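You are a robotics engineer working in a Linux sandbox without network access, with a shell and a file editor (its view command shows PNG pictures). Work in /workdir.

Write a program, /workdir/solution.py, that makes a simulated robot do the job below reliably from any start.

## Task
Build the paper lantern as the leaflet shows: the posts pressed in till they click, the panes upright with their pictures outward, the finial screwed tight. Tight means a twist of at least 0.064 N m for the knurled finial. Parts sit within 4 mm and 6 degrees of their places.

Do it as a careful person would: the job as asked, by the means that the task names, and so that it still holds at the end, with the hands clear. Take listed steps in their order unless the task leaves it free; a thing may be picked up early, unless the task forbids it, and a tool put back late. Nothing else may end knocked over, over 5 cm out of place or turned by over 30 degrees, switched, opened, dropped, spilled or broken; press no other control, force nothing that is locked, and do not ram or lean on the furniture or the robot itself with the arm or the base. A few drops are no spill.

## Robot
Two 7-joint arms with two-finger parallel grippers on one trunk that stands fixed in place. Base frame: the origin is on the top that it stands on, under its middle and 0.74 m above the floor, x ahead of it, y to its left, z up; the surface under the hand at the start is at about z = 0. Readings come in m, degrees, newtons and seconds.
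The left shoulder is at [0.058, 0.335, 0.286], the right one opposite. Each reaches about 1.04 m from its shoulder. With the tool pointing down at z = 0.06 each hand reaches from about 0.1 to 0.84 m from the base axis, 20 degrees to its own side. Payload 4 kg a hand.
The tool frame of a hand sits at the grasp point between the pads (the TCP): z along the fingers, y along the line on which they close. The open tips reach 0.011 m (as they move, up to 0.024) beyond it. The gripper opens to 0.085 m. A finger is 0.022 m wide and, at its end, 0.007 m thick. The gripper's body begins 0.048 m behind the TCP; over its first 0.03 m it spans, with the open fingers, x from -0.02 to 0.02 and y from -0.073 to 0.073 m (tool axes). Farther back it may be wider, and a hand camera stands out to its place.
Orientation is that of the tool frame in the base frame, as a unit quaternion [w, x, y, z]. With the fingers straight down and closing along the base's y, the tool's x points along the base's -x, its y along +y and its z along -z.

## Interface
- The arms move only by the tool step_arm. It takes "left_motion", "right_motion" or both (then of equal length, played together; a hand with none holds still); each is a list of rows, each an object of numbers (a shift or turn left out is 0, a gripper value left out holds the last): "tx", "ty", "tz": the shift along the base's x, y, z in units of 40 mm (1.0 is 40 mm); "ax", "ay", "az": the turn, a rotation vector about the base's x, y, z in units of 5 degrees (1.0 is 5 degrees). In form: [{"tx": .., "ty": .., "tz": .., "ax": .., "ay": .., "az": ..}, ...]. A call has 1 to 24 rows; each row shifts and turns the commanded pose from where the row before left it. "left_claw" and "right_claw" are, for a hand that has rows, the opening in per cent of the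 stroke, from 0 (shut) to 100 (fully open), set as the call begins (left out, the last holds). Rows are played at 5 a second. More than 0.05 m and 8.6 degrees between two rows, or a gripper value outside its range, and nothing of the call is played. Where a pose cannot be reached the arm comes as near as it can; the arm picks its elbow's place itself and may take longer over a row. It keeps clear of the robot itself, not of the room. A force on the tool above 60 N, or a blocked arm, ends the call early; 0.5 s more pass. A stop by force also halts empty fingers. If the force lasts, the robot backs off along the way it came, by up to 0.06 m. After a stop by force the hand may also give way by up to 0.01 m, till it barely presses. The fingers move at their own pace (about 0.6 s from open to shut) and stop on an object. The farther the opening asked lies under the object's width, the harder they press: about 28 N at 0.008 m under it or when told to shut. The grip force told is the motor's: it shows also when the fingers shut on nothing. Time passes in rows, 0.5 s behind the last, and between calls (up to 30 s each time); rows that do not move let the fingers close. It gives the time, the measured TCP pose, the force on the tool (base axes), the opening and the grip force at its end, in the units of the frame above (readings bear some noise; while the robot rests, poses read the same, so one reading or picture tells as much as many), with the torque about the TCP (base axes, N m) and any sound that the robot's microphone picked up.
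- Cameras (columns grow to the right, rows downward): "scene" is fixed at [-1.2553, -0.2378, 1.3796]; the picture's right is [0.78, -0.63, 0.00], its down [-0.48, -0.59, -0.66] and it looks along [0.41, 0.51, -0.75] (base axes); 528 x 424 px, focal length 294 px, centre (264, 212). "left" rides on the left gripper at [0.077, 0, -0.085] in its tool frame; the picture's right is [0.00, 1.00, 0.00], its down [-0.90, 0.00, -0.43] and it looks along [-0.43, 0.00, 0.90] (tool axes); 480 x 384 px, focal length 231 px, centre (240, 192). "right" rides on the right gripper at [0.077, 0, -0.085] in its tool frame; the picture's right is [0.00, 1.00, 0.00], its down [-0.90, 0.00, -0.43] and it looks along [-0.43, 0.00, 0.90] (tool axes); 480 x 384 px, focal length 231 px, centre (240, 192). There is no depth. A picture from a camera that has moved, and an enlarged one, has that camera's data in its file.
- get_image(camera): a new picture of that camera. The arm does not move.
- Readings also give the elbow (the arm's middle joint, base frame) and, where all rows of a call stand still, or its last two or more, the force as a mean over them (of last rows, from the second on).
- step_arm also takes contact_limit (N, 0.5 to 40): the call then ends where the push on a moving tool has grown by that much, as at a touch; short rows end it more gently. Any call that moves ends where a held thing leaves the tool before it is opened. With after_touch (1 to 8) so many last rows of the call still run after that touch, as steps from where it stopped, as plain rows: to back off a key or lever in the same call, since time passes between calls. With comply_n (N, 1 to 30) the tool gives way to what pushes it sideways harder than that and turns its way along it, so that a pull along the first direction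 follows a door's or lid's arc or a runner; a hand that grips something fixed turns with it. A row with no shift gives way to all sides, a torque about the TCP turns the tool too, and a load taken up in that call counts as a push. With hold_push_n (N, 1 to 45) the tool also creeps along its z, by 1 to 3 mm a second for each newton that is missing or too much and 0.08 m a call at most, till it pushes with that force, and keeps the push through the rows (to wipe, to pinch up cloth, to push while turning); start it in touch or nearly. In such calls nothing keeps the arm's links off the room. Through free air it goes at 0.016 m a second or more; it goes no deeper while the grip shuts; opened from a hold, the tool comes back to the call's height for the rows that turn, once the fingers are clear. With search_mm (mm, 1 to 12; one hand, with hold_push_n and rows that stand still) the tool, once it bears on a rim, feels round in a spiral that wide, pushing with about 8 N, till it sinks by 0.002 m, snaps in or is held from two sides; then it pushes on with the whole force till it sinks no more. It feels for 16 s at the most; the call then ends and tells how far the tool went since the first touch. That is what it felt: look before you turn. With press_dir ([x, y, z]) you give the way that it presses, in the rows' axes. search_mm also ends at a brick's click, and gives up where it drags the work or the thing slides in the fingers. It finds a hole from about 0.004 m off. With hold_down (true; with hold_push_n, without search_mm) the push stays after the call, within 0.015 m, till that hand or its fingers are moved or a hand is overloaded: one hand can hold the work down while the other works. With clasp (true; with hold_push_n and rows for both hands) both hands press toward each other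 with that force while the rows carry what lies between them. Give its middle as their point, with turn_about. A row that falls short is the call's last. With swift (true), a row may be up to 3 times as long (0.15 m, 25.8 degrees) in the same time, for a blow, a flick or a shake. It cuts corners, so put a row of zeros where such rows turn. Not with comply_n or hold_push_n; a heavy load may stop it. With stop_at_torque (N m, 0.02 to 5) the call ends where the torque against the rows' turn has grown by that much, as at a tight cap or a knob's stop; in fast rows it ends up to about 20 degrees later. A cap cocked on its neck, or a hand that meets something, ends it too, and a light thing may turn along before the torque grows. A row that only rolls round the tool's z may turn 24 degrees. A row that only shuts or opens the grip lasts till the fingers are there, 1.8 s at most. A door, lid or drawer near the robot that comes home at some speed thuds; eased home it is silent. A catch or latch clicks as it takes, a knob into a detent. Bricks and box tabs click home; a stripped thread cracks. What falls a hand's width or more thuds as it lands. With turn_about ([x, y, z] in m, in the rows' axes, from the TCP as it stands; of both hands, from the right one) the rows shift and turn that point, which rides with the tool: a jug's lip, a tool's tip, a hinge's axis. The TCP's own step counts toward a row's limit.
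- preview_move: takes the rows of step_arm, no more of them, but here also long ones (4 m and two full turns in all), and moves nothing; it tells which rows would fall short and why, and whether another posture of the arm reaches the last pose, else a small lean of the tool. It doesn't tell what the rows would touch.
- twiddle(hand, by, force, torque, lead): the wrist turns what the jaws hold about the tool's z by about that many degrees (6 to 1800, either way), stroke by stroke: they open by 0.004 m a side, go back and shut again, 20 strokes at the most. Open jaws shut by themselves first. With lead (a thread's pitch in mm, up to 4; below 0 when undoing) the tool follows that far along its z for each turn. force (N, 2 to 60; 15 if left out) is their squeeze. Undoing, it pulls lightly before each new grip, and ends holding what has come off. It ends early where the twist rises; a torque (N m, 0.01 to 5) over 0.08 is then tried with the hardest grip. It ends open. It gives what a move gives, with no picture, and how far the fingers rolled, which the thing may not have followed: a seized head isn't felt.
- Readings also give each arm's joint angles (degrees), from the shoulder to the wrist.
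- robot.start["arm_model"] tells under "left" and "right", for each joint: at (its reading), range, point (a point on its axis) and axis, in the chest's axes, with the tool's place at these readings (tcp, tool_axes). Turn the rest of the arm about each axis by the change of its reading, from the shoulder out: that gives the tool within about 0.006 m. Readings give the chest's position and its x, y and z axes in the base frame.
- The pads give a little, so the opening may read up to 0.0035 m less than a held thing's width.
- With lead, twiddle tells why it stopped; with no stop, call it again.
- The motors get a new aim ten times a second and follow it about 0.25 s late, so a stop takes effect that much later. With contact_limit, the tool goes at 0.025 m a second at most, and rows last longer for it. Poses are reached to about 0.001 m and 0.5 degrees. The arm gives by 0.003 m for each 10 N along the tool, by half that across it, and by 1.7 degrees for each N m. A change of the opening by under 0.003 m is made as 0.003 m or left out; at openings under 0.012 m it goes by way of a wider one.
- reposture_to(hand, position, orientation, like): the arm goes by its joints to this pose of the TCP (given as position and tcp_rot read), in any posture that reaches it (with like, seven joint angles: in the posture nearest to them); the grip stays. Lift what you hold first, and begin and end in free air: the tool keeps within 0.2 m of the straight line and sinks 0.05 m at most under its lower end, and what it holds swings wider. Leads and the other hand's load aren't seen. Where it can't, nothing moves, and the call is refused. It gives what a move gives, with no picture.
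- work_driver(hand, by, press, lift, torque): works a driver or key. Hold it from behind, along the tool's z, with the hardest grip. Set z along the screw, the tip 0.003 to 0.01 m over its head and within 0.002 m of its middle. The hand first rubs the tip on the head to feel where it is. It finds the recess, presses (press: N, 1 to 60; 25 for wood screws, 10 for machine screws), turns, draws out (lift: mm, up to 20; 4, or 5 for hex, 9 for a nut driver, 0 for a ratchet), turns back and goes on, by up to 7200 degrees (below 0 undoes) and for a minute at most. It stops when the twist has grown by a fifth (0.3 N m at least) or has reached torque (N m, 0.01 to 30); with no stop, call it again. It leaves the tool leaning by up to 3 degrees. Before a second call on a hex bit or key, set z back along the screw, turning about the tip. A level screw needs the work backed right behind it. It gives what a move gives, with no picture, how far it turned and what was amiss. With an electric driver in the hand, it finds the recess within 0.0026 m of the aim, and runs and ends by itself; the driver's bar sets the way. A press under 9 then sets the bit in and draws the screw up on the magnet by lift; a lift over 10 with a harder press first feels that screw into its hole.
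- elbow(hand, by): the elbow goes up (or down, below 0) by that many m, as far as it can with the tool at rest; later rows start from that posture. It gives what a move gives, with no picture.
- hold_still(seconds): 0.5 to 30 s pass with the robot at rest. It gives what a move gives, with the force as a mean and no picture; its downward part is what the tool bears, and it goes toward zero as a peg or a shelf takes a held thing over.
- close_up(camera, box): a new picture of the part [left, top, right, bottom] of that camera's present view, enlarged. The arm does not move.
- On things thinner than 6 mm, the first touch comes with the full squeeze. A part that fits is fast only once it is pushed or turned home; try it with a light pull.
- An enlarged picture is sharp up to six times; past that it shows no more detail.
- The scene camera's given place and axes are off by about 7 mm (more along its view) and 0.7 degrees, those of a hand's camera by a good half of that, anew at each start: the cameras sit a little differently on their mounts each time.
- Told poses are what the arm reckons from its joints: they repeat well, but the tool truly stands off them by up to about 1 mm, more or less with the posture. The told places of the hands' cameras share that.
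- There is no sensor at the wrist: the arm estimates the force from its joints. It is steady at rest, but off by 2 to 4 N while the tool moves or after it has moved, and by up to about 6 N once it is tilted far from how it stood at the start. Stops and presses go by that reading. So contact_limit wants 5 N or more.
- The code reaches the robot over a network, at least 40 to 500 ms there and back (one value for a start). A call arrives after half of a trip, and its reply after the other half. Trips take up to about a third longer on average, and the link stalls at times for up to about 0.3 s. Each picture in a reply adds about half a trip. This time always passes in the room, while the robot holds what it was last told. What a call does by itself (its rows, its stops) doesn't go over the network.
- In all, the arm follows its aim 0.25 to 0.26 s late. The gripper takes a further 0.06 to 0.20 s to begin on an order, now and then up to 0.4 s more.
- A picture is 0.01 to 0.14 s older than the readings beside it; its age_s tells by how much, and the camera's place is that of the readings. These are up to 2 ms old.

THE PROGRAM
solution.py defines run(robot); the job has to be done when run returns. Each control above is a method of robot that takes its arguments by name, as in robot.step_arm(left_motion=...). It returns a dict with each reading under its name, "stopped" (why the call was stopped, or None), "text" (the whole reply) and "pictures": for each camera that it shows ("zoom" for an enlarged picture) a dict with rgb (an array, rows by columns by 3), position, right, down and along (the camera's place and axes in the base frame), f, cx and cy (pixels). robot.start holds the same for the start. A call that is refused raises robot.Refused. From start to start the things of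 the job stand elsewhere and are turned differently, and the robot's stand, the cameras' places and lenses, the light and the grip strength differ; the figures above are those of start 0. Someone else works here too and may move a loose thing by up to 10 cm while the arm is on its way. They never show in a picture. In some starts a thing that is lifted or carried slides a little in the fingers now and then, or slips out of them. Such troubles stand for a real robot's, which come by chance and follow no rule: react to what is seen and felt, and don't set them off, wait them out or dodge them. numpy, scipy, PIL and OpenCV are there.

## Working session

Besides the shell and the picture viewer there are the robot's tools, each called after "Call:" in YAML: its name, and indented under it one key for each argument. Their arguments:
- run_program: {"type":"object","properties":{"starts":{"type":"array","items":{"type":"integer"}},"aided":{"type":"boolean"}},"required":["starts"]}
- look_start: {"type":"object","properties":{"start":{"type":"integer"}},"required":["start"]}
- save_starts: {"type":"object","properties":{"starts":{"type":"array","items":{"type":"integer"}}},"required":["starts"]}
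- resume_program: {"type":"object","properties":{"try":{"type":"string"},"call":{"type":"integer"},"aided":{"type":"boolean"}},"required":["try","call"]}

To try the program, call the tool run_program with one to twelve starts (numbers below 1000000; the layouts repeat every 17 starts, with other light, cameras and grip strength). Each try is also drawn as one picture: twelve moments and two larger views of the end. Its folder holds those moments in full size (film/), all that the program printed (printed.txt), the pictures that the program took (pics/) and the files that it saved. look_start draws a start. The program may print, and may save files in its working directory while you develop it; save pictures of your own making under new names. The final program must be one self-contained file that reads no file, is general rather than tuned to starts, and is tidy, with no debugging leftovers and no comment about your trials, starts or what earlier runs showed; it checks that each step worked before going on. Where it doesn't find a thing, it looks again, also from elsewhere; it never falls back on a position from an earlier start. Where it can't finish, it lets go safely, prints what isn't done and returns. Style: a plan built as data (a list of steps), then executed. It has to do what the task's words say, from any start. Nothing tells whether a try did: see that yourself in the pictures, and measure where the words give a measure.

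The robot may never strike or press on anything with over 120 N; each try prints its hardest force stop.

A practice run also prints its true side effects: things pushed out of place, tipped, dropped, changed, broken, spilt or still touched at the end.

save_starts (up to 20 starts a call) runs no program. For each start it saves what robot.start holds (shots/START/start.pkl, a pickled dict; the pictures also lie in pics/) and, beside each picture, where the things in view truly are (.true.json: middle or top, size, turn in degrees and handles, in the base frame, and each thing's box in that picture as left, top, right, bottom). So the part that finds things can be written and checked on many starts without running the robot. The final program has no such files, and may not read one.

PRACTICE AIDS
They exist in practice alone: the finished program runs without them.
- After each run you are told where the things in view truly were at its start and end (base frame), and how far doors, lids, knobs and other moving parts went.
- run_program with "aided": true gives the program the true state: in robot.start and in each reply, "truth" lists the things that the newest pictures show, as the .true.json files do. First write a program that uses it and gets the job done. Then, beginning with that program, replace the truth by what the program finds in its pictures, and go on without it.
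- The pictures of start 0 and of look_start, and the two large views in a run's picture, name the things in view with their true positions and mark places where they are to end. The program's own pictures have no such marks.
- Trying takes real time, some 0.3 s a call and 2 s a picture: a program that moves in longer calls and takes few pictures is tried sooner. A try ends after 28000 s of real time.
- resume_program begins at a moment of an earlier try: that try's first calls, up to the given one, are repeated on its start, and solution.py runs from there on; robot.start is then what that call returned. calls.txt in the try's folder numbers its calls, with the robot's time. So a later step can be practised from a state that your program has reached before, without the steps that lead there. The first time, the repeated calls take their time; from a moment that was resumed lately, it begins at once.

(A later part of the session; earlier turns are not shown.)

View /workdir/my/m0.png

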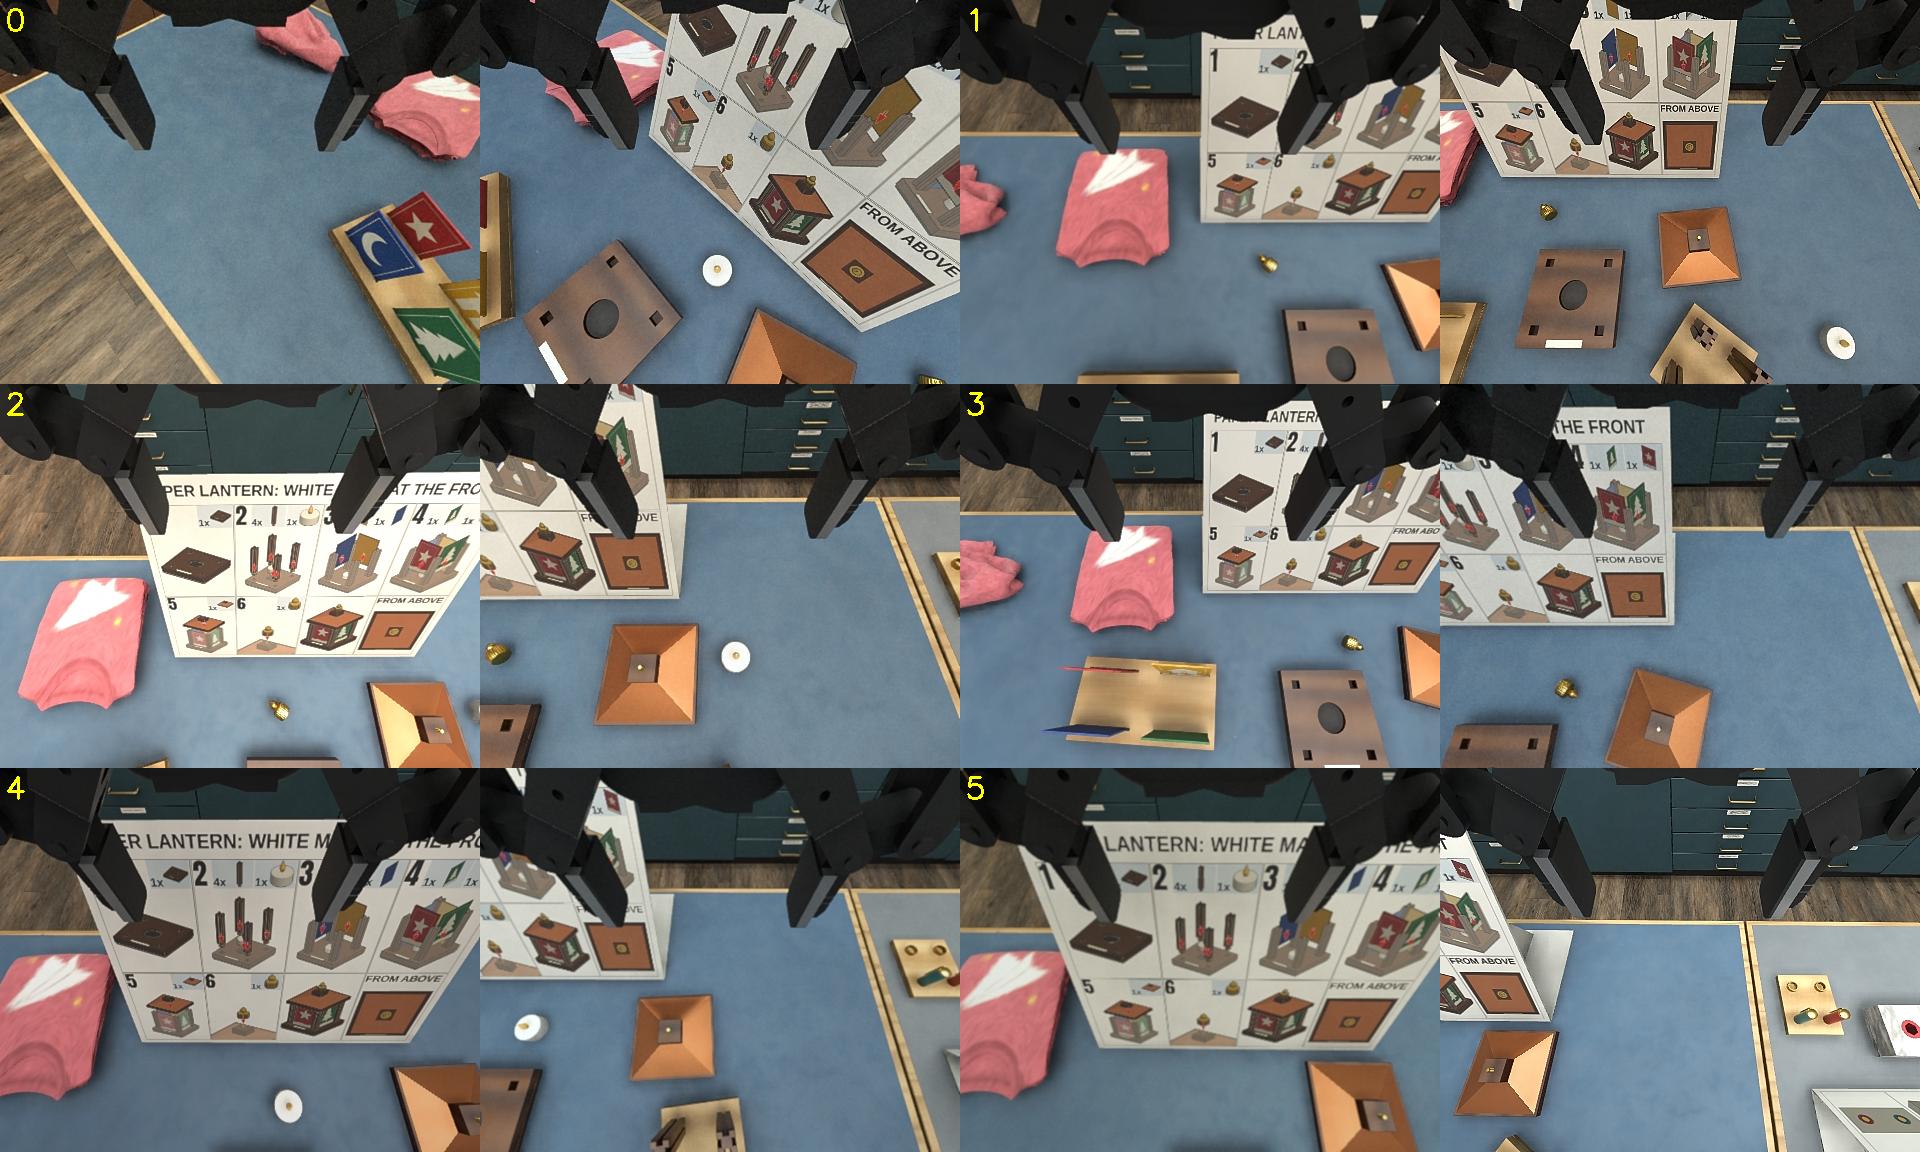

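View /workdir/my/m1.png

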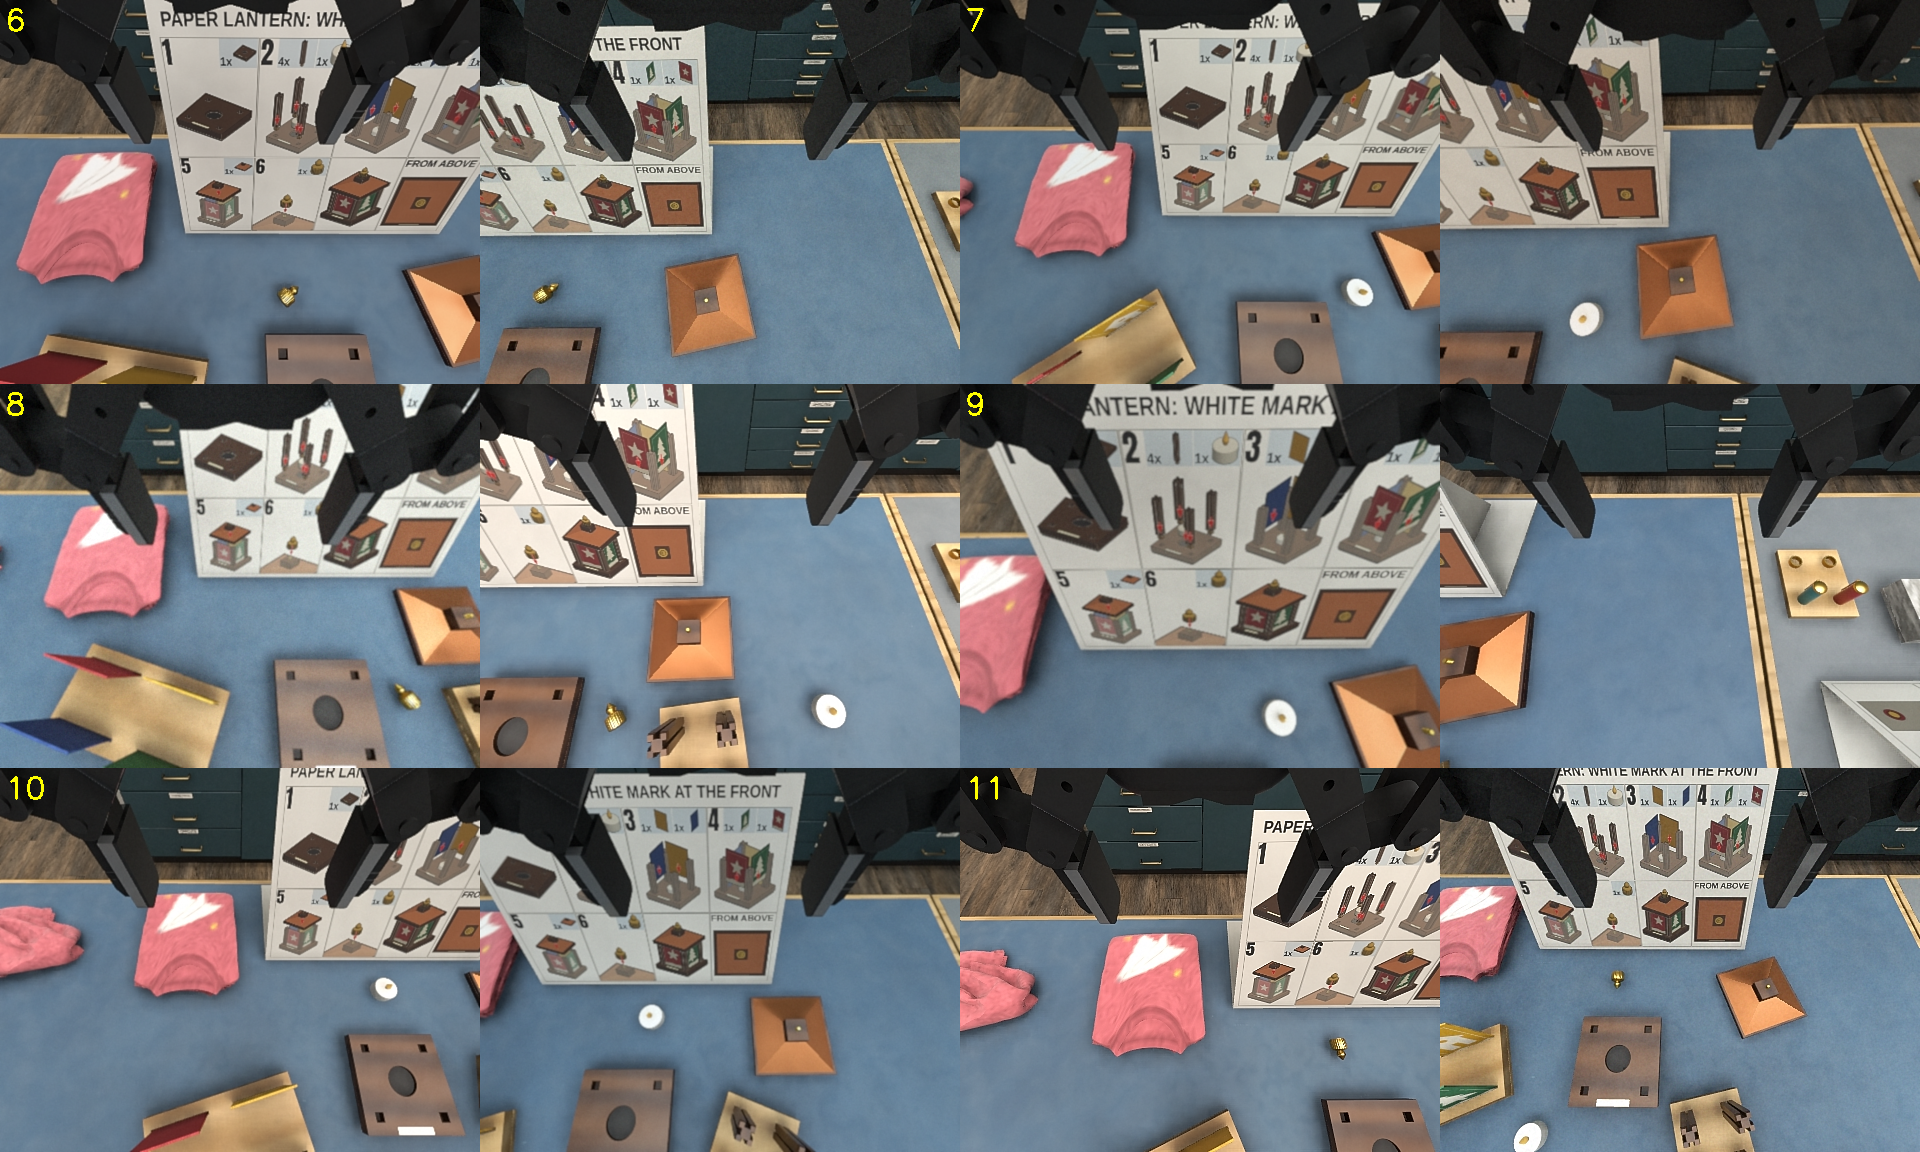

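View /workdir/my/m2.png

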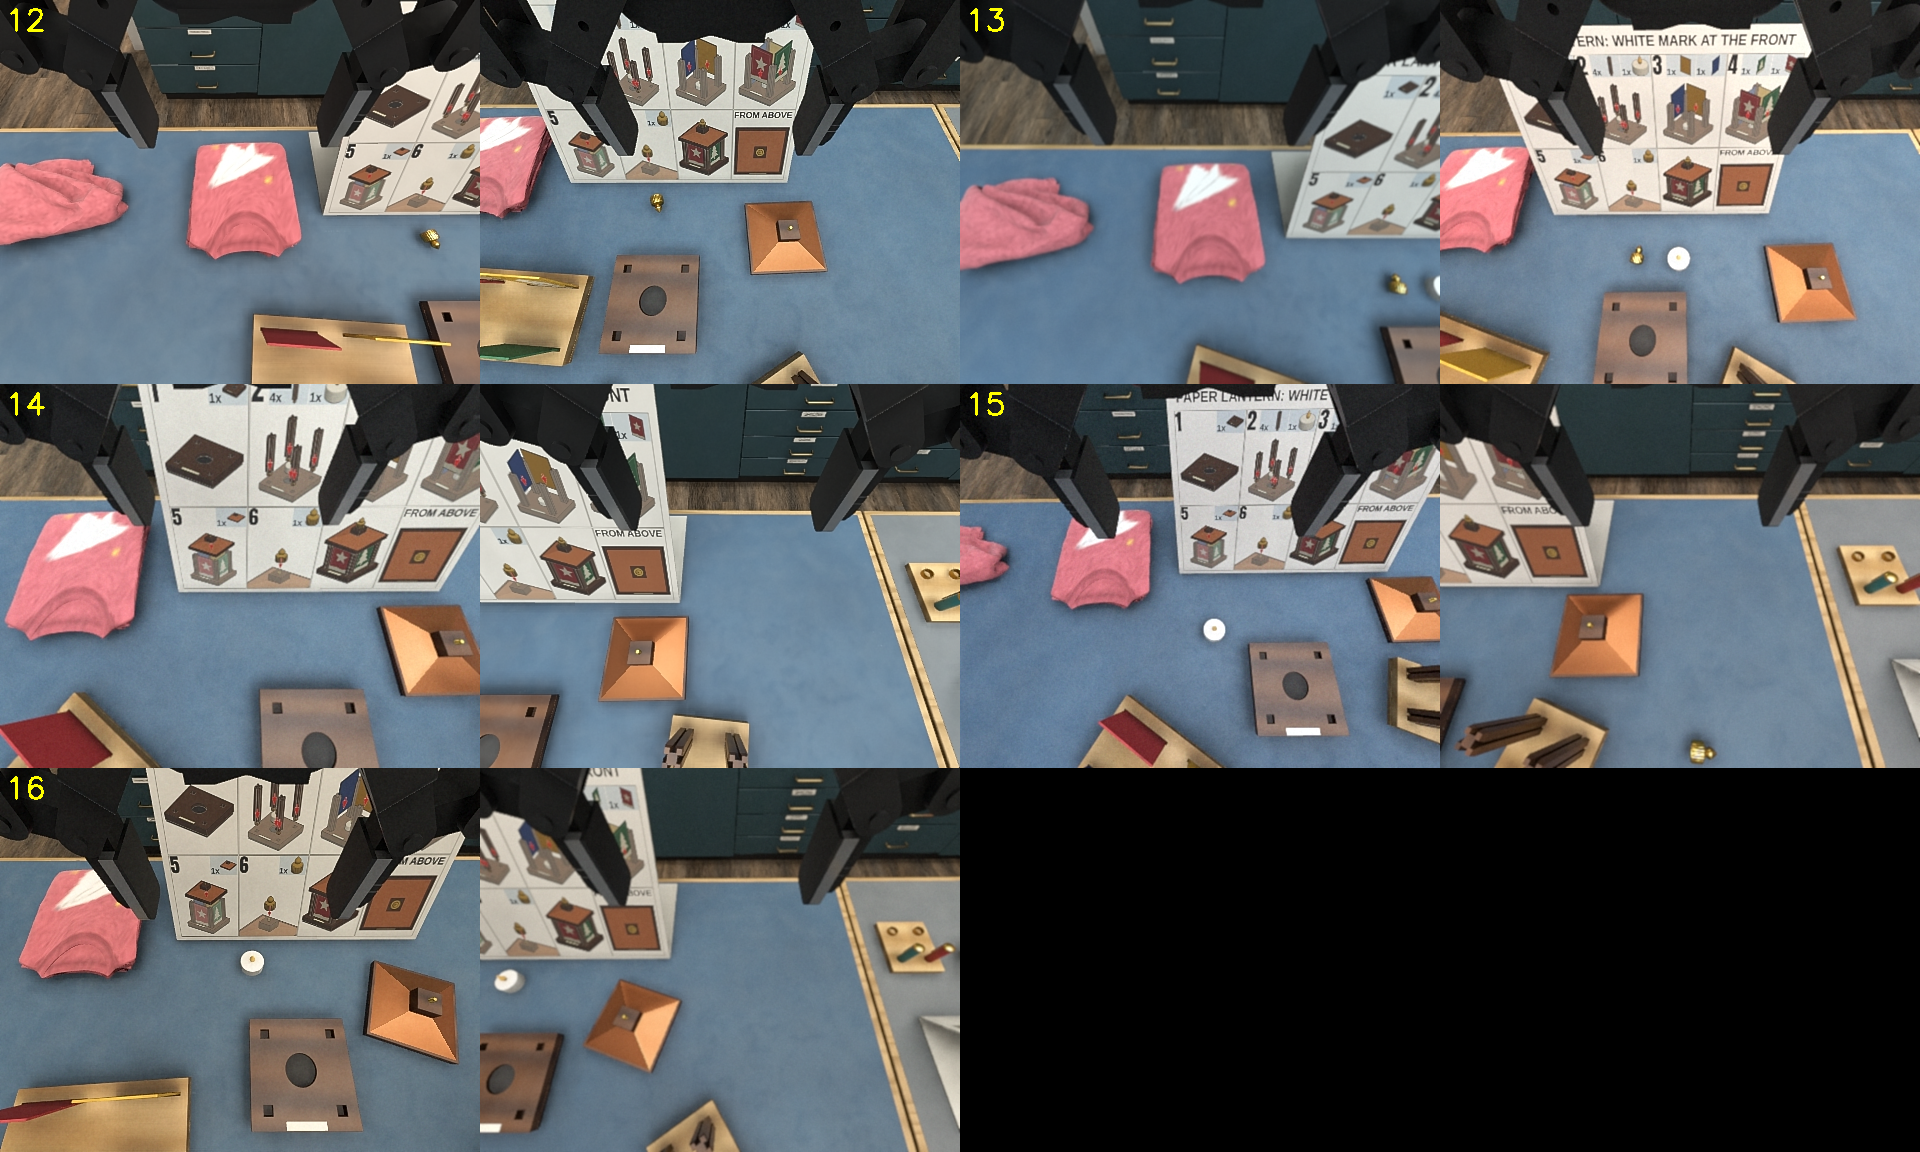

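```bash
cd /workdir; cat > lib0.py <<'E'
import numpy as np, pickle, math
from scipy.spatial.transform import Rotation as Rot
def q2R(q): return Rot.from_quat([q[1],q[2],q[3],q[0]]).as_matrix()
def Rz(d): return Rot.from_euler('z',d,degrees=True).as_matrix()
def Ry(d): return Rot.from_euler('y',d,degrees=True).as_matrix()
def Rx(d): return Rot.from_euler('x',d,degrees=True).as_matrix()
DOWN=np.diag([-1.,1,-1])
CAMP=np.array([0.077,0,-0.085]); CAMA=np.array([-0.43,0,0.903])
class B:
    def __init__(s,robot):
        s.r=robot; s.last=robot.start; s.truth={}; s.n=0; s.note(robot.start)
    def note(s,d):
        if 'left_position' in d: s.last=d
        for t in d.get('truth',[]) or []:
            s.truth.setdefault(t['name'],[])
        return d
    def pose(s,h): return np.array(s.last[h+'_position']),q2R(s.last[h+'_tcp_rot'])
    def go(s,h,p,R=None,claw=None,step=0.04,hold=0,**kw):
        p0,R0=s.pose(h)
        if R is None: R=R0
        d=np.array(p)-p0; rv=np.degrees(Rot.from_matrix(R@R0.T).as_rotvec())
        n=max(1,math.ceil(np.linalg.norm(d)/step),math.ceil(np.linalg.norm(rv)/8))
        rows=[dict(tx=d[0]/n/.04,ty=d[1]/n/.04,tz=d[2]/n/.04,ax=rv[0]/n/5,ay=rv[1]/n/5,az=rv[2]/n/5)]*n+[dict(tx=0)]*hold
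        while rows:
            a={h+'_motion':rows[:24]}; rows=rows[24:]
            if claw is not None: a[h+'_claw']=claw
            r=s.note(s.r.step_arm(**a,**kw))
            if r['stopped']: print('STOP',r['stopped']); break
        p1,R1=s.pose(h)
        print(h,'go',np.round(p,4),'err',np.round((p1-p)*1000,1),round(np.degrees(Rot.from_matrix(R1@R.T).magnitude()),2),'J',s.last[h+'_joint angles'],'F',s.last[h+'_wrist_force'],'w',s.last[h+'_grip_width'],'t',s.last['time'],list(r['pictures']))
        return r
    def cam_at(s,h,target,dist,yaw=0,pitch=0):
        R=Rz(yaw)@Ry(pitch)@DOWN
        c=np.array(target)-dist*(R@CAMA)
        return s.go(h,c-R@CAMP,R,hold=1)
    def zoom(s,h,box,name):
        r=s.r.close_up(camera=h,box=[int(b) for b in box]); p=r['pictures']['zoom']
        print(name,p['rgb'].shape,p['f'],p['cx'],p['cy'],r.get('time'),[k for k in r])
        from PIL import Image
        Image.fromarray(p['rgb']).save(name+'.png'); return r
E
cat lib0.py > solution.py; cat >> solution.py <<'E'
def run(robot):
    b=B(robot)
    print(robot.start.get('truth'))
    # leaflet with left
    b.go('right',[0.3,-0.35,0.33],DOWN)
    R=Ry(-25)@DOWN
    b.go('left',[0.33,-0.02,0.33],R,hold=1)
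    r=robot.get_image(camera='left'); print(r['text'])
    b.zoom('left',[120,20,360,212],'leaf')
    b.zoom('left',[160,100,240,164],'leafa')
    b.zoom('left',[240,100,320,164],'leafb')
    b.cam_at('left',[0.3,0,0.026],0.25,0,15)
    b.zoom('left',[140,92,340,252],'base')
    b.cam_at('left',[0.28,0.275,0.06],0.32,0,0)
    b.zoom('left',[120,72,360,264],'panes')
    b.cam_at('right',[0.236,-0.275,0.128],0.22,0,10)
    b.zoom('right',[160,128,320,256],'posts')
    b.cam_at('right',[0.405,-0.2,0.03],0.25,0,0)
    b.zoom('right',[160,128,320,256],'roof')
    b.cam_at('right',[0.421,-0.313,0.02],0.2,0,0)
    b.zoom('right',[200,160,280,224],'tea')
    b.cam_at('left',[0.43,0.017,0.012],0.24,0,0)
    b.zoom('left',[200,160,280,224],'finial')
E
```

```text
(no output)
```

Call:
run_program:
  starts: [2]
  aided: true

```text
start 2: the program ran to its end; ended at 20 s after 18 calls; force stops 0; side effects: none; picture: runs/003_start2/film.png
truly, at the start (base frame, m): battery tea light middle [0.421, -0.313, 0.019], turned 31.0 degrees; star pane middle [0.301, 0.34, 0.058], turned -75.0 degrees; tree pane middle [0.26, 0.208, 0.058], turned -75.0 degrees; moon pane middle [0.23, 0.32, 0.058], turned -75.0 degrees; house pane middle [0.337, 0.229, 0.058], turned -75.0 degrees; lantern roof middle [0.405, -0.2, 0.029], turned -90.0 degrees; grooved post middle [0.196, -0.26, 0.069], turned -67.0 degrees; grooved post middle [0.251, -0.236, 0.069], turned -67.0 degrees; grooved post middle [0.22, -0.315, 0.069], turned -67.0 degrees; grooved post middle [0.275, -0.291, 0.069], turned -67.0 degrees; knurled finial middle [0.43, 0.017, 0.012], turned 55.0 degrees; leaflet middle [0.604, -0.02, 0.133], turned -90.0 degrees; post rack middle [0.236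, -0.275, 0.011], turned -67.0 degrees; lantern base middle [0.3, 0.0, 0.013], turned -90.0 degrees; folded pink t-shirt middle [0.539, 0.335, 0.031], turned 91.0 degrees; folded pink t-shirt middle [0.54, 0.344, 0.01], turned 89.0 degrees
truly, at the end (base frame, m): battery tea light middle [0.421, -0.313, 0.019], turned 31.0 degrees; star pane middle [0.301, 0.34, 0.058], turned -75.0 degrees; tree pane middle [0.26, 0.208, 0.058], turned -75.0 degrees; moon pane middle [0.23, 0.32, 0.058], turned -75.0 degrees; house pane middle [0.337, 0.229, 0.058], turned -75.0 degrees; lantern roof middle [0.405, -0.2, 0.029], turned -90.0 degrees; grooved post middle [0.196, -0.26, 0.069], turned -67.0 degrees; grooved post middle [0.251, -0.236, 0.069], turned -67.0 degrees; grooved post middle [0.22, -0.315, 0.069], turned -67.0 degrees; grooved post middle [0.275, -0.291, 0.069], turned -67.0 degrees; knurled finial middle [0.43, 0.017, 0.012], turned 55.0 degrees; lantern base middle [0.3, 0.0, 0.013], turned -90.0 degrees; leaflet middle [0.604, -0.02, 0.133], turned -90.0 degrees; post rack middle [0.236, -0.275, 0.011], turned -67.0 degrees; pane rack middle [0.281, 0.274, 0.011], turned -75.0 degrees; folded pink t-shirt middle [0.539, 0.335, 0.031], turned 91.0 degrees
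name': 'folded pink t-shirt', 'centre': [0.54, 0.344, 0.01], 'size': [0.189, 0.229, 0.021], 'yaw': 89.0, 'tilt': 0, 'foot_top_z': [-0.002, 0.022]}]
right go [ 0.3  -0.35  0.33] err [ 0.4 -0.1 -0.2] 0.47 J [-81.5, 37.0, -122.1, 109.5, 30.9, 91.7, 134.5] F [1.8, 2.3, -0.4] w 0.0852 t 1.6 []
left go [ 0.33 -0.02  0.33] err [ 0.2 -0.4  0.8] 0.13 J [47.2, 12.0, -25.7, 95.4, 31.2, 68.6, 97.7] F [0.5, -0.4, 2.0] w 0.0852 t 3.7 []
taken
leaf (384, 480, 3) 462.6 240.0 344.0 None ['stopped', 'text', '2.00 times; it has an f, cx and cy of its own', 'truth', 'pictures']
leafa (384, 480, 3) 1387.7 480.0 552.0 None ['stopped', 'text', '6.00 times; it has an f, cx and cy of its own', 'truth', 'pictures']
leafb (384, 480, 3) 1387.7 0.0 552.0 None ['stopped', 'text', '6.00 times; it has an f, cx and cy of its own', 'truth', 'pictures']
left go [0.307  0.     0.1698] err [ 0.1  0.5 -0.5] 0.24 J [26.9, 33.1, -27.9, 94.9, 3.4, 64.8, 126.2] F [0.1, 0.0, -0.2] w 0.0852 t 7.3 []
base (384, 480, 3) 555.1 240.0 240.0 None ['stopped', 'text', '2.40 times; it has an f, cx and cy of its own', 'truth', 'pictures']
left go [0.2194 0.275  0.264 ] err [-1.5 -0.3 -0.4] 0.38 J [-0.7, -17.8, -13.1, 128.4, -4.3, 68.9, 170.1] F [1.5, -1.1, -0.3] w 0.0852 t 10.2 []
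panes (384, 480, 3) 462.6 240.0 240.0 None ['stopped', 'text', '2.00 times; it has an f, cx and cy of its own', 'truth', 'pictures']
right go [ 0.2384 -0.275   0.243 ] err [-0.6 -0.4  0.2] 0.36 J [-65.8, 30.0, -107.8, 123.1, 22.0, 75.9, 126.4] F [0.5, -0.5, -0.4] w 0.0852 t 12.2 []
posts (384, 480, 3) 693.9 240.0 192.0 None ['stopped', 'text', '3.00 times; it has an f, cx and cy of its own', 'truth', 'pictures']
right go [ 0.3745 -0.2     0.1708] err [ 0.3  0.6 -0.1] 0.28 J [-28.0, 34.6, -73.3, 115.8, 38.8, 59.6, 115.8] F [-2.4, 0.4, 1.6] w 0.0852 t 14.5 []
roof (384, 480, 3) 693.9 240.0 192.0 None ['stopped', 'text', '3.00 times; it has an f, cx and cy of its own', 'truth', 'pictures']
right go [ 0.412  -0.313   0.1156] err [-0.5 -0.9  0.1] 0.43 J [-42.7, 41.8, -67.8, 118.8, 49.2, 54.2, 127.3] F [0.6, 1.3, 1.0] w 0.0852 t 16.6 []
tea (384, 480, 3) 1387.7 240.0 192.0 None ['stopped', 'text', '6.00 times; it has an f, cx and cy of its own', 'truth', 'pictures']
left go [0.4038 0.017  0.1437] err [ 0.6 -0.1  0.1] 0.23 J [26.0, 33.7, -24.7, 96.1, 16.7, 53.8, 122.9] F [0.1, -0.4, 0.7] w 0.0852 t 19.7 []
finial (384, 480, 3) 1387.7 240.0 192.0 None ['stopped', 'text', '6.00 times; it has an f, cx and cy of its own', 'truth', 'pictures']
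```

```bash
cd /workdir; ls -R runs/003_start2 | head -70; cat runs/003_start2/calls.txt | cut -c1-200; cat > mm.py <<'E'
import sys,cv2,numpy as np
# mm.py out cols [r] files...
out=sys.argv[1]; cols=int(sys.argv[2]); fs=sys.argv[3:]
rot=False; sc=1
if fs[0]=='r': rot=True; fs=fs[1:]
if fs[0].startswith('s='): sc=float(fs[0][2:]); fs=fs[1:]
ims=[]
for f in fs:
    i=cv2.imread(f)
    if rot: i=cv2.rotate(i,cv2.ROTATE_180)
    i=cv2.resize(i,(int(480*sc),int(384*sc)),interpolation=cv2.INTER_AREA if sc<1 else cv2.INTER_CUBIC)
    cv2.putText(i,f.split('/')[-1][:-4],(4,14),0,.5,(0,255,255),1)
    ims.append(i)
while len(ims)%cols: ims.append(np.zeros_like(ims[0]))
cv2.imwrite(out,np.vstack([np.hstack(ims[i:i+cols]) for i in range(0,len(ims),cols)]))
E
cd runs/003_start2; python3 ../../mm.py ../../my/a.png 3 r $(for n in leaf leafa leafb base panes posts roof tea finial; do find . -name $n.png; done)
```

```text
runs/003_start2:
base.png
calls.txt
film
film.png
finial.png
leaf.png
leafa.png
leafb.png
panes.png
pics
posts.png
printed.txt
roof.png
solution.py
tea.png

runs/003_start2/film:
00_0s.png
01_0s.png
02_7s.png
03_7s.png
04_7s.png
05_12s.png
06_12s.png
07_20s.png
08_20s.png
09_20s.png
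10_20s.png
11_20s.png

runs/003_start2/pics:
000_left.json
000_left.png
000_right.json
000_right.png
000_scene.json
000_scene.png
003_left.json
003_left.png
004_zoom.json
004_zoom.png
005_zoom.json
005_zoom.png
006_zoom.json
006_zoom.png
009_zoom.json
009_zoom.png
011_zoom.json
011_zoom.png
013_zoom.json
013_zoom.png
016_zoom.json
016_zoom.png
018_zoom.json
018_zoom.png
021_zoom.json
021_zoom.png
1 1.6 s step_arm
2 3.7 s step_arm
3 3.9 s get_image
4 4.2 s close_up
5 4.6 s close_up
6 5.0 s close_up
7 7.3 s step_arm
8 7.5 s close_up
9 10.2 s step_arm
10 10.3 s close_up
11 12.2 s step_arm
12 12.5 s close_up
13 14.5 s step_arm
14 14.7 s close_up
15 16.6 s step_arm
16 16.8 s close_up
17 19.7 s step_arm
18 19.9 s close_up
```

View /workdir/my/a.png

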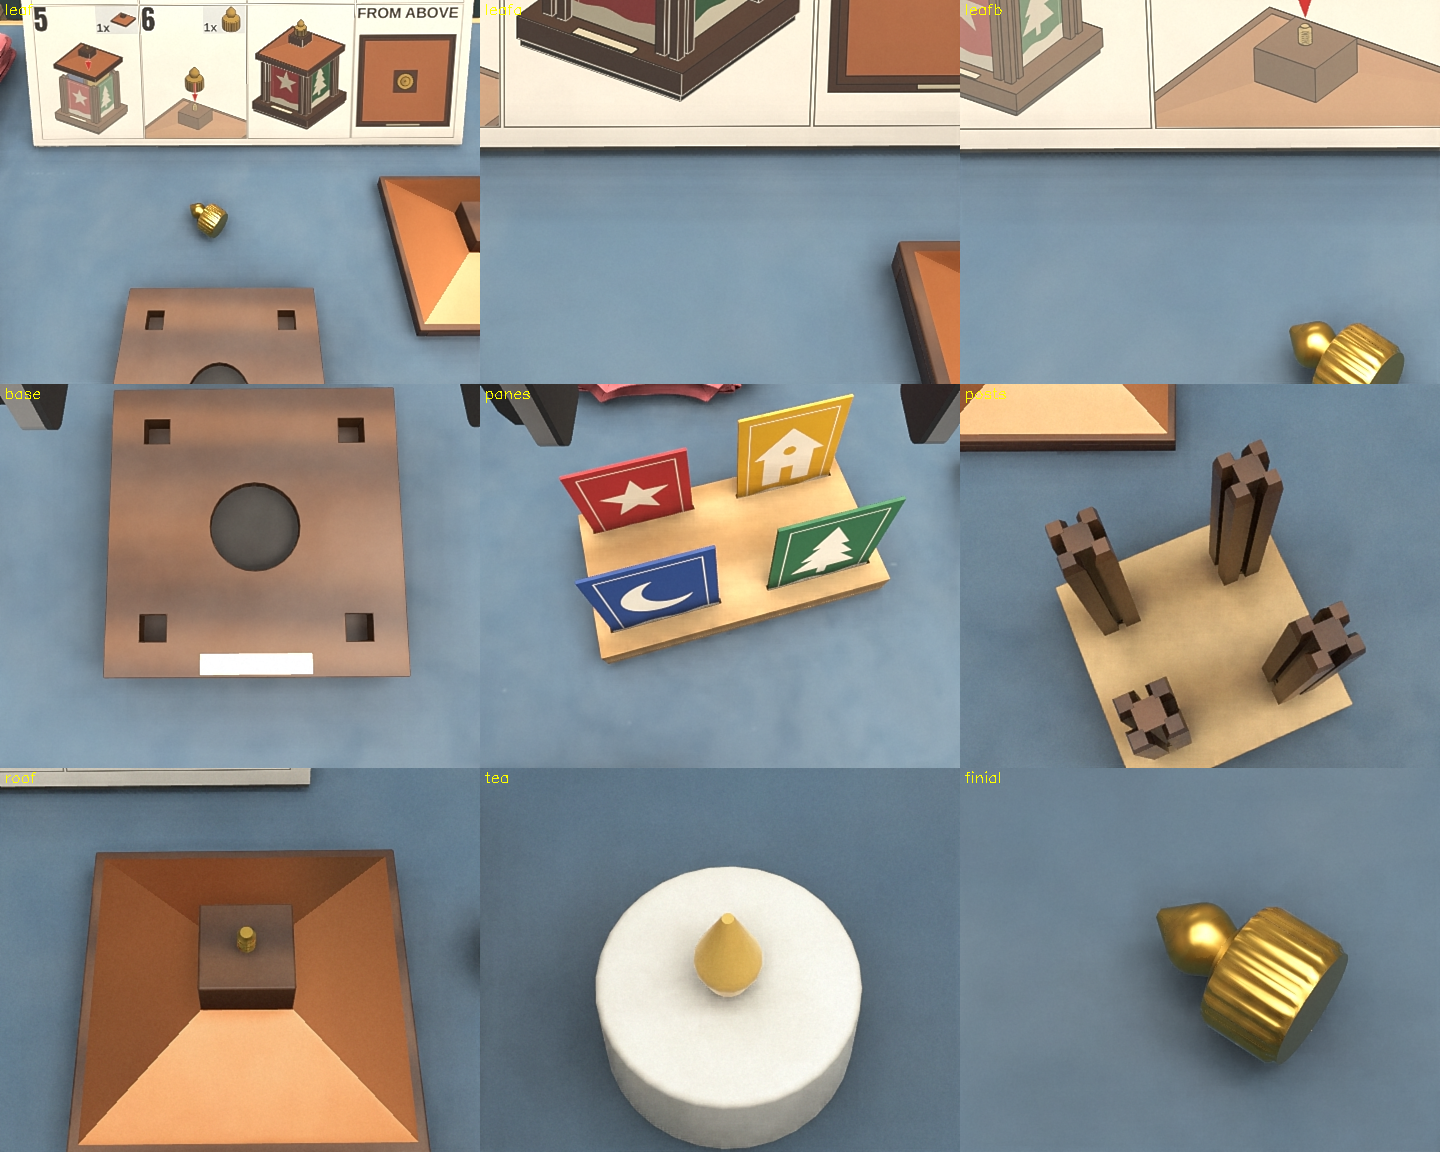

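View /workdir/runs/003_start2/film.png

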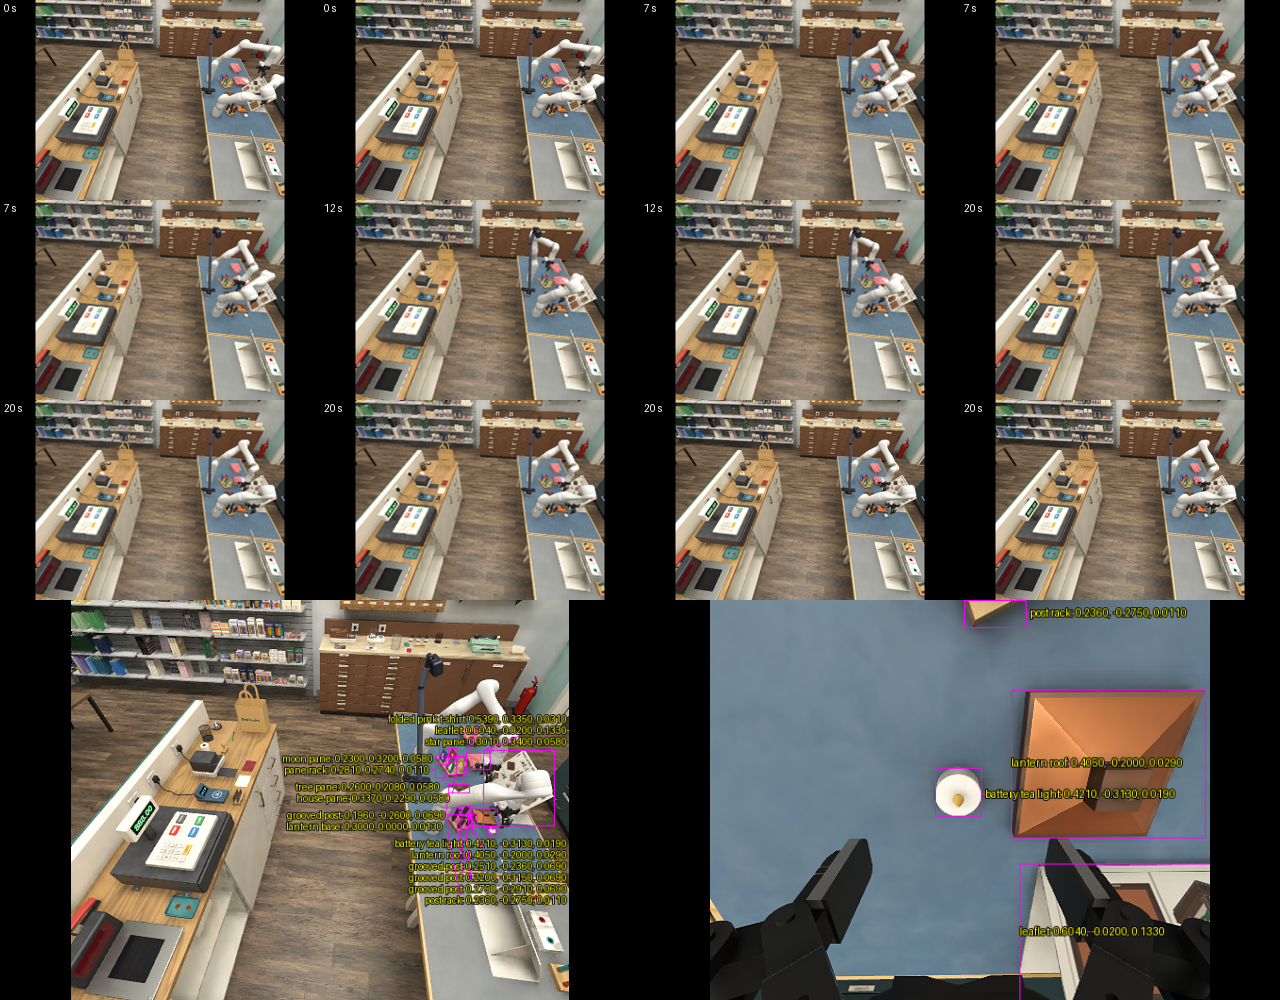

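```bash
cd /workdir; python3 - <<'E'
import cv2,numpy as np
a=cv2.imread('runs/003_start2/film/00_0s.png'); b=cv2.imread('runs/003_start2/film/11_20s.png'); print(a.shape)
h,w=a.shape[:2]
c=[cv2.resize(i[int(h*.08):int(h*.68),int(w*.6):],None,fx=3*424/h,fy=3*424/h,interpolation=cv2.INTER_CUBIC) for i in (a,b)]
cv2.imwrite('my/a.png',np.hstack(c))
E
```

```text
(400, 640, 3)
```

View /workdir/my/a.png

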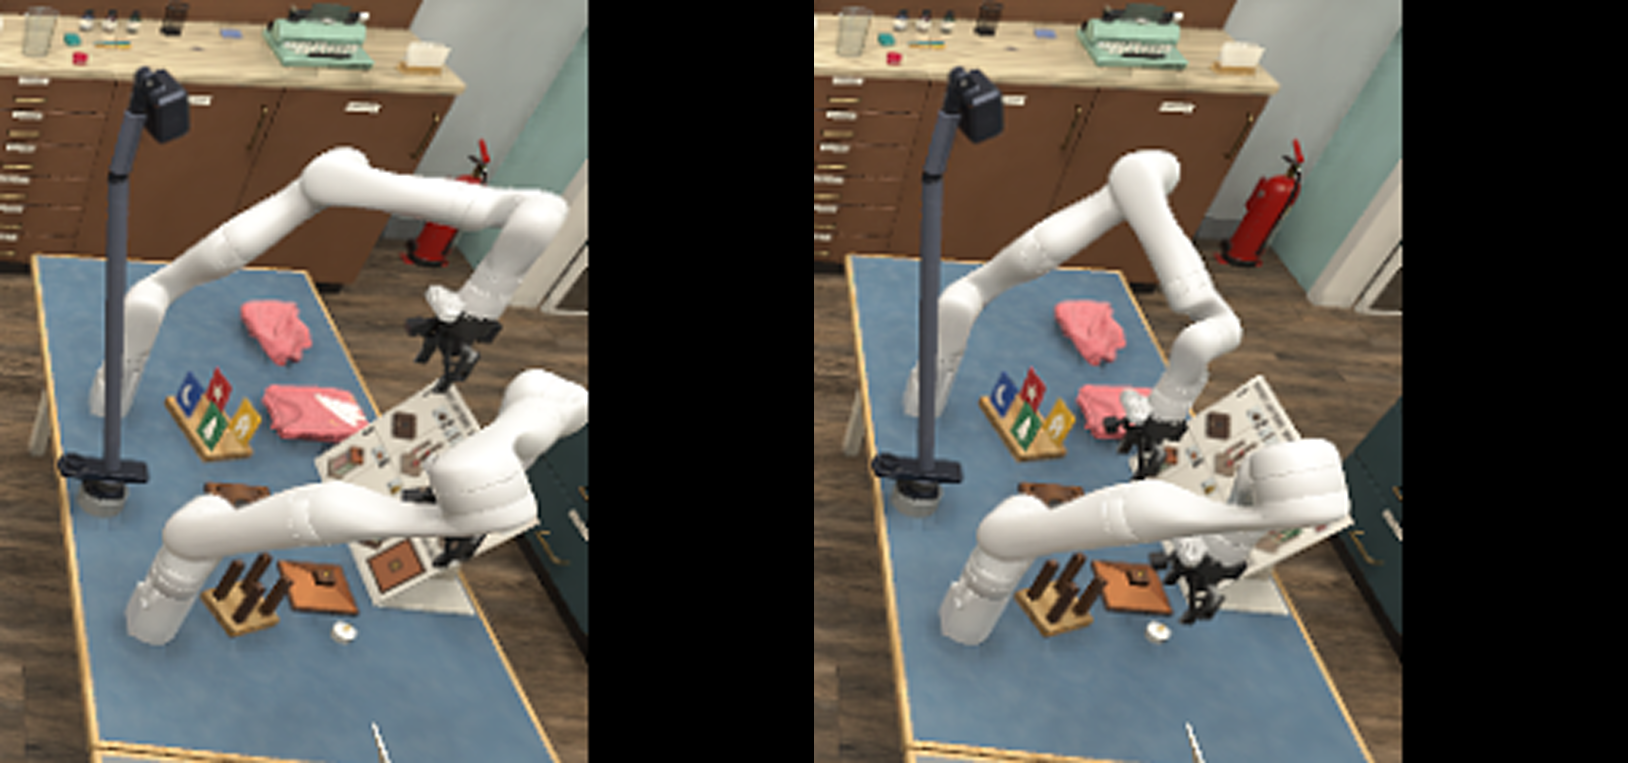

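```bash
cd /workdir; cat lib0.py > solution.py; cat >> solution.py <<'E'
def zoom_at(b,h,P,half,name):
    p,R=b.pose(h); c=p+R@CAMP
    ax=np.array([[0,1,0],[-0.903,0,-0.43],[-0.43,0,0.903]])@R.T
    v=ax@(np.array(P)-c); u=240+231.3*v[0]/v[2]; w=192+231.3*v[1]/v[2]
    hw=max(40,half/v[2]*231.3); hh=hw*.8
    u=min(max(u,hw),480-hw); w=min(max(w,hh),384-hh)
    b.zoom(h,[u-hw,w-hh,u+hw,w+hh],name)
def run(robot):
    b=B(robot)
    b.go('right',[0.3,-0.35,0.33],DOWN)
    b.go('left',[0.30,-0.02,0.30],Ry(-45)@DOWN,hold=1)
    zoom_at(b,'left',[0.604,-0.02,0.133],0.22,'leaf')
    zoom_at(b,'left',[0.63,0.035,0.17],0.06,'leaf2')
    zoom_at(b,'left',[0.63,-0.07,0.17],0.06,'leaf3')
    zoom_at(b,'left',[0.63,-0.17,0.17],0.06,'leaf4')
    zoom_at(b,'left',[0.55,0.135,0.06],0.06,'leaf5')
    # post
    b.go('left',[0.30,0.15,0.33],DOWN)
    R=Rz(23)@DOWN
    b.go('right',[0.251,-0.236,0.2],R,claw=45)
    b.go('right',[0.251,-0.236,0.118],R,step=0.02,hold=1)
    b.go('right',[0.251,-0.236,0.118],R,claw=0,hold=4)
    r=robot.get_image(camera='right')
    b.go('right',[0.251,-0.236,0.16],R,step=0.01,hold=2)
    b.go('right',[0.251,-0.236,0.28],R,step=0.03,hold=2)
    b.go('right',[0.3,-0.12,0.28],DOWN,step=0.03,hold=2)
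    r=robot.get_image(camera='right')
    zoom_at(b,'right',[0.3,-0.12,0.2],0.04,'held')
    # left looks horizontally toward -y
    R=Rz(-90)@Ry(-64.5)@DOWN
    b.cam_at('left',[0.3,-0.12,0.23],0.3,-90,-64.5)
    r=robot.get_image(camera='left')
    zoom_at(b,'left',[0.3,-0.12,0.2],0.04,'postlow')
    zoom_at(b,'left',[0.3,-0.12,0.27],0.04,'posthigh')
    zoom_at(b,'left',[0.3,-0.12,0.35],0.2,'grip')
E
```

```text
(no output)
```

Call:
run_program:
  starts: [2]
  aided: true

```text
start 2: the program ran to its end; ended at 26 s after 22 calls; force stops 0; side effects: lantern post is still touched; picture: runs/004_start2/film.png
truly, at the start (base frame, m): battery tea light middle [0.421, -0.313, 0.019], turned 31.0 degrees; star pane middle [0.301, 0.34, 0.058], turned -75.0 degrees; tree pane middle [0.26, 0.208, 0.058], turned -75.0 degrees; moon pane middle [0.23, 0.32, 0.058], turned -75.0 degrees; house pane middle [0.337, 0.229, 0.058], turned -75.0 degrees; lantern roof middle [0.405, -0.2, 0.029], turned -90.0 degrees; grooved post middle [0.196, -0.26, 0.069], turned -67.0 degrees; grooved post middle [0.251, -0.236, 0.069], turned -67.0 degrees; grooved post middle [0.22, -0.315, 0.069], turned -67.0 degrees; grooved post middle [0.275, -0.291, 0.069], turned -67.0 degrees; knurled finial middle [0.43, 0.017, 0.012], turned 55.0 degrees; leaflet middle [0.604, -0.02, 0.133], turned -90.0 degrees; post rack middle [0.236, -0.275, 0.011], turned -67.0 degrees; lantern base middle [0.3, 0.0, 0.013], turned -90.0 degrees; folded pink t-shirt middle [0.539, 0.335, 0.031], turned 91.0 degrees; folded pink t-shirt middle [0.54, 0.344, 0.01], turned 89.0 degrees
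truly, at the end (base frame, m): battery tea light middle [0.421, -0.313, 0.019], turned 31.0 degrees; star pane middle [0.301, 0.34, 0.058], turned -75.0 degrees; tree pane middle [0.26, 0.208, 0.058], turned -75.0 degrees; moon pane middle [0.23, 0.32, 0.058], turned -75.0 degrees; house pane middle [0.337, 0.229, 0.058], turned -75.0 degrees; lantern roof middle [0.405, -0.2, 0.029], turned -90.0 degrees; grooved post middle [0.196, -0.26, 0.069], turned -67.0 degrees; grooved post middle [0.301, -0.12, 0.231], turned -90.0 degrees; grooved post middle [0.22, -0.315, 0.069], turned -67.0 degrees; grooved post middle [0.275, -0.291, 0.069], turned -67.0 degrees; knurled finial middle [0.43, 0.017, 0.012], turned 55.0 degrees; lantern base middle [0.3, 0.0, 0.013], turned -90.0 degrees; post rack middle [0.236, -0.275, 0.011], turned -67.0 degrees; pane rack middle [0.281, 0.274, 0.011], turned -75.0 degrees; leaflet middle [0.604, -0.02, 0.133], turned -90.0 degrees; folded pink t-shirt middle [0.539, 0.335, 0.031], turned 91.0 degrees
] w 0.0852 t 1.6 []
left go [ 0.3  -0.02  0.3 ] err [ 0.4 -0.7  0.2] 0.41 J [84.5, 12.8, -2.1, 111.5, 52.0, 64.8, 66.3] F [1.2, 0.4, 2.3] w 0.0852 t 4.2 []
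leaf (384, 480, 3) 493.4 241.1 217.6 None ['stopped', 'text', '2.13 times; it has an f, cx and cy of its own', 'truth', 'pictures']
leaf2 (384, 480, 3) 1387.7 78.0 138.0 None ['stopped', 'text', '6.00 times; it has an f, cx and cy of its own', 'truth', 'pictures']
leaf3 (384, 480, 3) 1387.7 390.0 132.0 None ['stopped', 'text', '6.00 times; it has an f, cx and cy of its own', 'truth', 'pictures']
leaf4 (384, 480, 3) 1387.7 690.0 132.0 None ['stopped', 'text', '6.00 times; it has an f, cx and cy of its own', 'truth', 'pictures']
leaf5 (384, 480, 3) 1387.7 -258.0 558.0 None ['stopped', 'text', '6.00 times; it has an f, cx and cy of its own', 'truth', 'pictures']
left go [0.3  0.15 0.33] err [0.  0.1 0.6] 0.36 J [55.3, -1.7, 18.5, 103.8, 0.3, 77.6, 143.0] F [0.3, -1.1, 0.3] w 0.0852 t 8.2 []
right go [ 0.251 -0.236  0.2  ] err [-0.7  0.4  0.3] 0.44 J [-53.4, 29.6, -106.2, 131.3, 32.4, 62.4, 131.1] F [1.1, 1.4, 0.8] w 0.0388 t 9.9 []
right go [ 0.251 -0.236  0.118] err [-0.3 -0.2 -0.3] 0.26 J [-34.2, 30.1, -80.3, 141.3, 46.1, 43.0, 121.2] F [1.0, 0.5, -0.6] w 0.0388 t 11.8 []
right go [ 0.251 -0.236  0.118] err [-0.1 -0.4 -0.2] 0.31 J [-34.3, 30.1, -80.4, 141.3, 46.2, 43.1, 121.3] F [0.3, -0.3, 0.8] w 0.018 t 13.5 []
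right go [ 0.251 -0.236  0.16 ] err [-0.1  0.1  0. ] 0.35 J [-45.6, 28.1, -94.3, 136.5, 36.8, 52.3, 129.2] F [1.3, -0.6, -0.4] w 0.018 t 15.9 []
right go [ 0.251 -0.236  0.28 ] err [-0.2  0.1 -0.1] 0.19 J [-63.4, 30.5, -121.5, 120.3, 26.2, 78.2, 135.0] F [0.7, 0.7, 0.0] w 0.018 t 18.0 []
right go [ 0.3  -0.12  0.28] err [ 0.   0.1 -0.3] 0.43 J [-23.1, 16.5, -78.8, 106.8, 17.4, 70.5, 118.9] F [0.2, -0.5, -0.9] w 0.018 t 20.1 []
held (384, 480, 3) 1088.4 244.7 203.8 None ['stopped', 'text', '4.71 times; it has an f, cx and cy of its own', 'truth', 'pictures']
left go [0.3    0.0702 0.2631] err [-0.3  0.3 -0.6] 0.51 J [127.1, -84.2, 65.1, 142.2, 69.9, 35.7, 175.9] F [1.6, -0.1, -0.9] w 0.0852 t 24.6 []
postlow (384, 480, 3) 1387.7 234.0 330.0 None ['stopped', 'text', '6.00 times; it has an f, cx and cy of its own', 'truth', 'pictures']
posthigh (384, 480, 3) 1387.7 234.0 12.0 None ['stopped', 'text', '6.00 times; it has an f, cx and cy of its own', 'truth', 'pictures']
grip (384, 480, 3) 359.6 240.0 85.5 None ['stopped', 'text', '1.55 times; it has an f, cx and cy of its own', 'truth', 'pictures']
```

```bash
cd /workdir/runs/004_start2; python3 ../../mm.py ../../my/a.png 3 r leaf.png leaf2.png leaf3.png leaf4.png held.png postlow.png posthigh.png grip.png $(ls pics/*_right.png | tail -1)
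```

```text
(no output)
```

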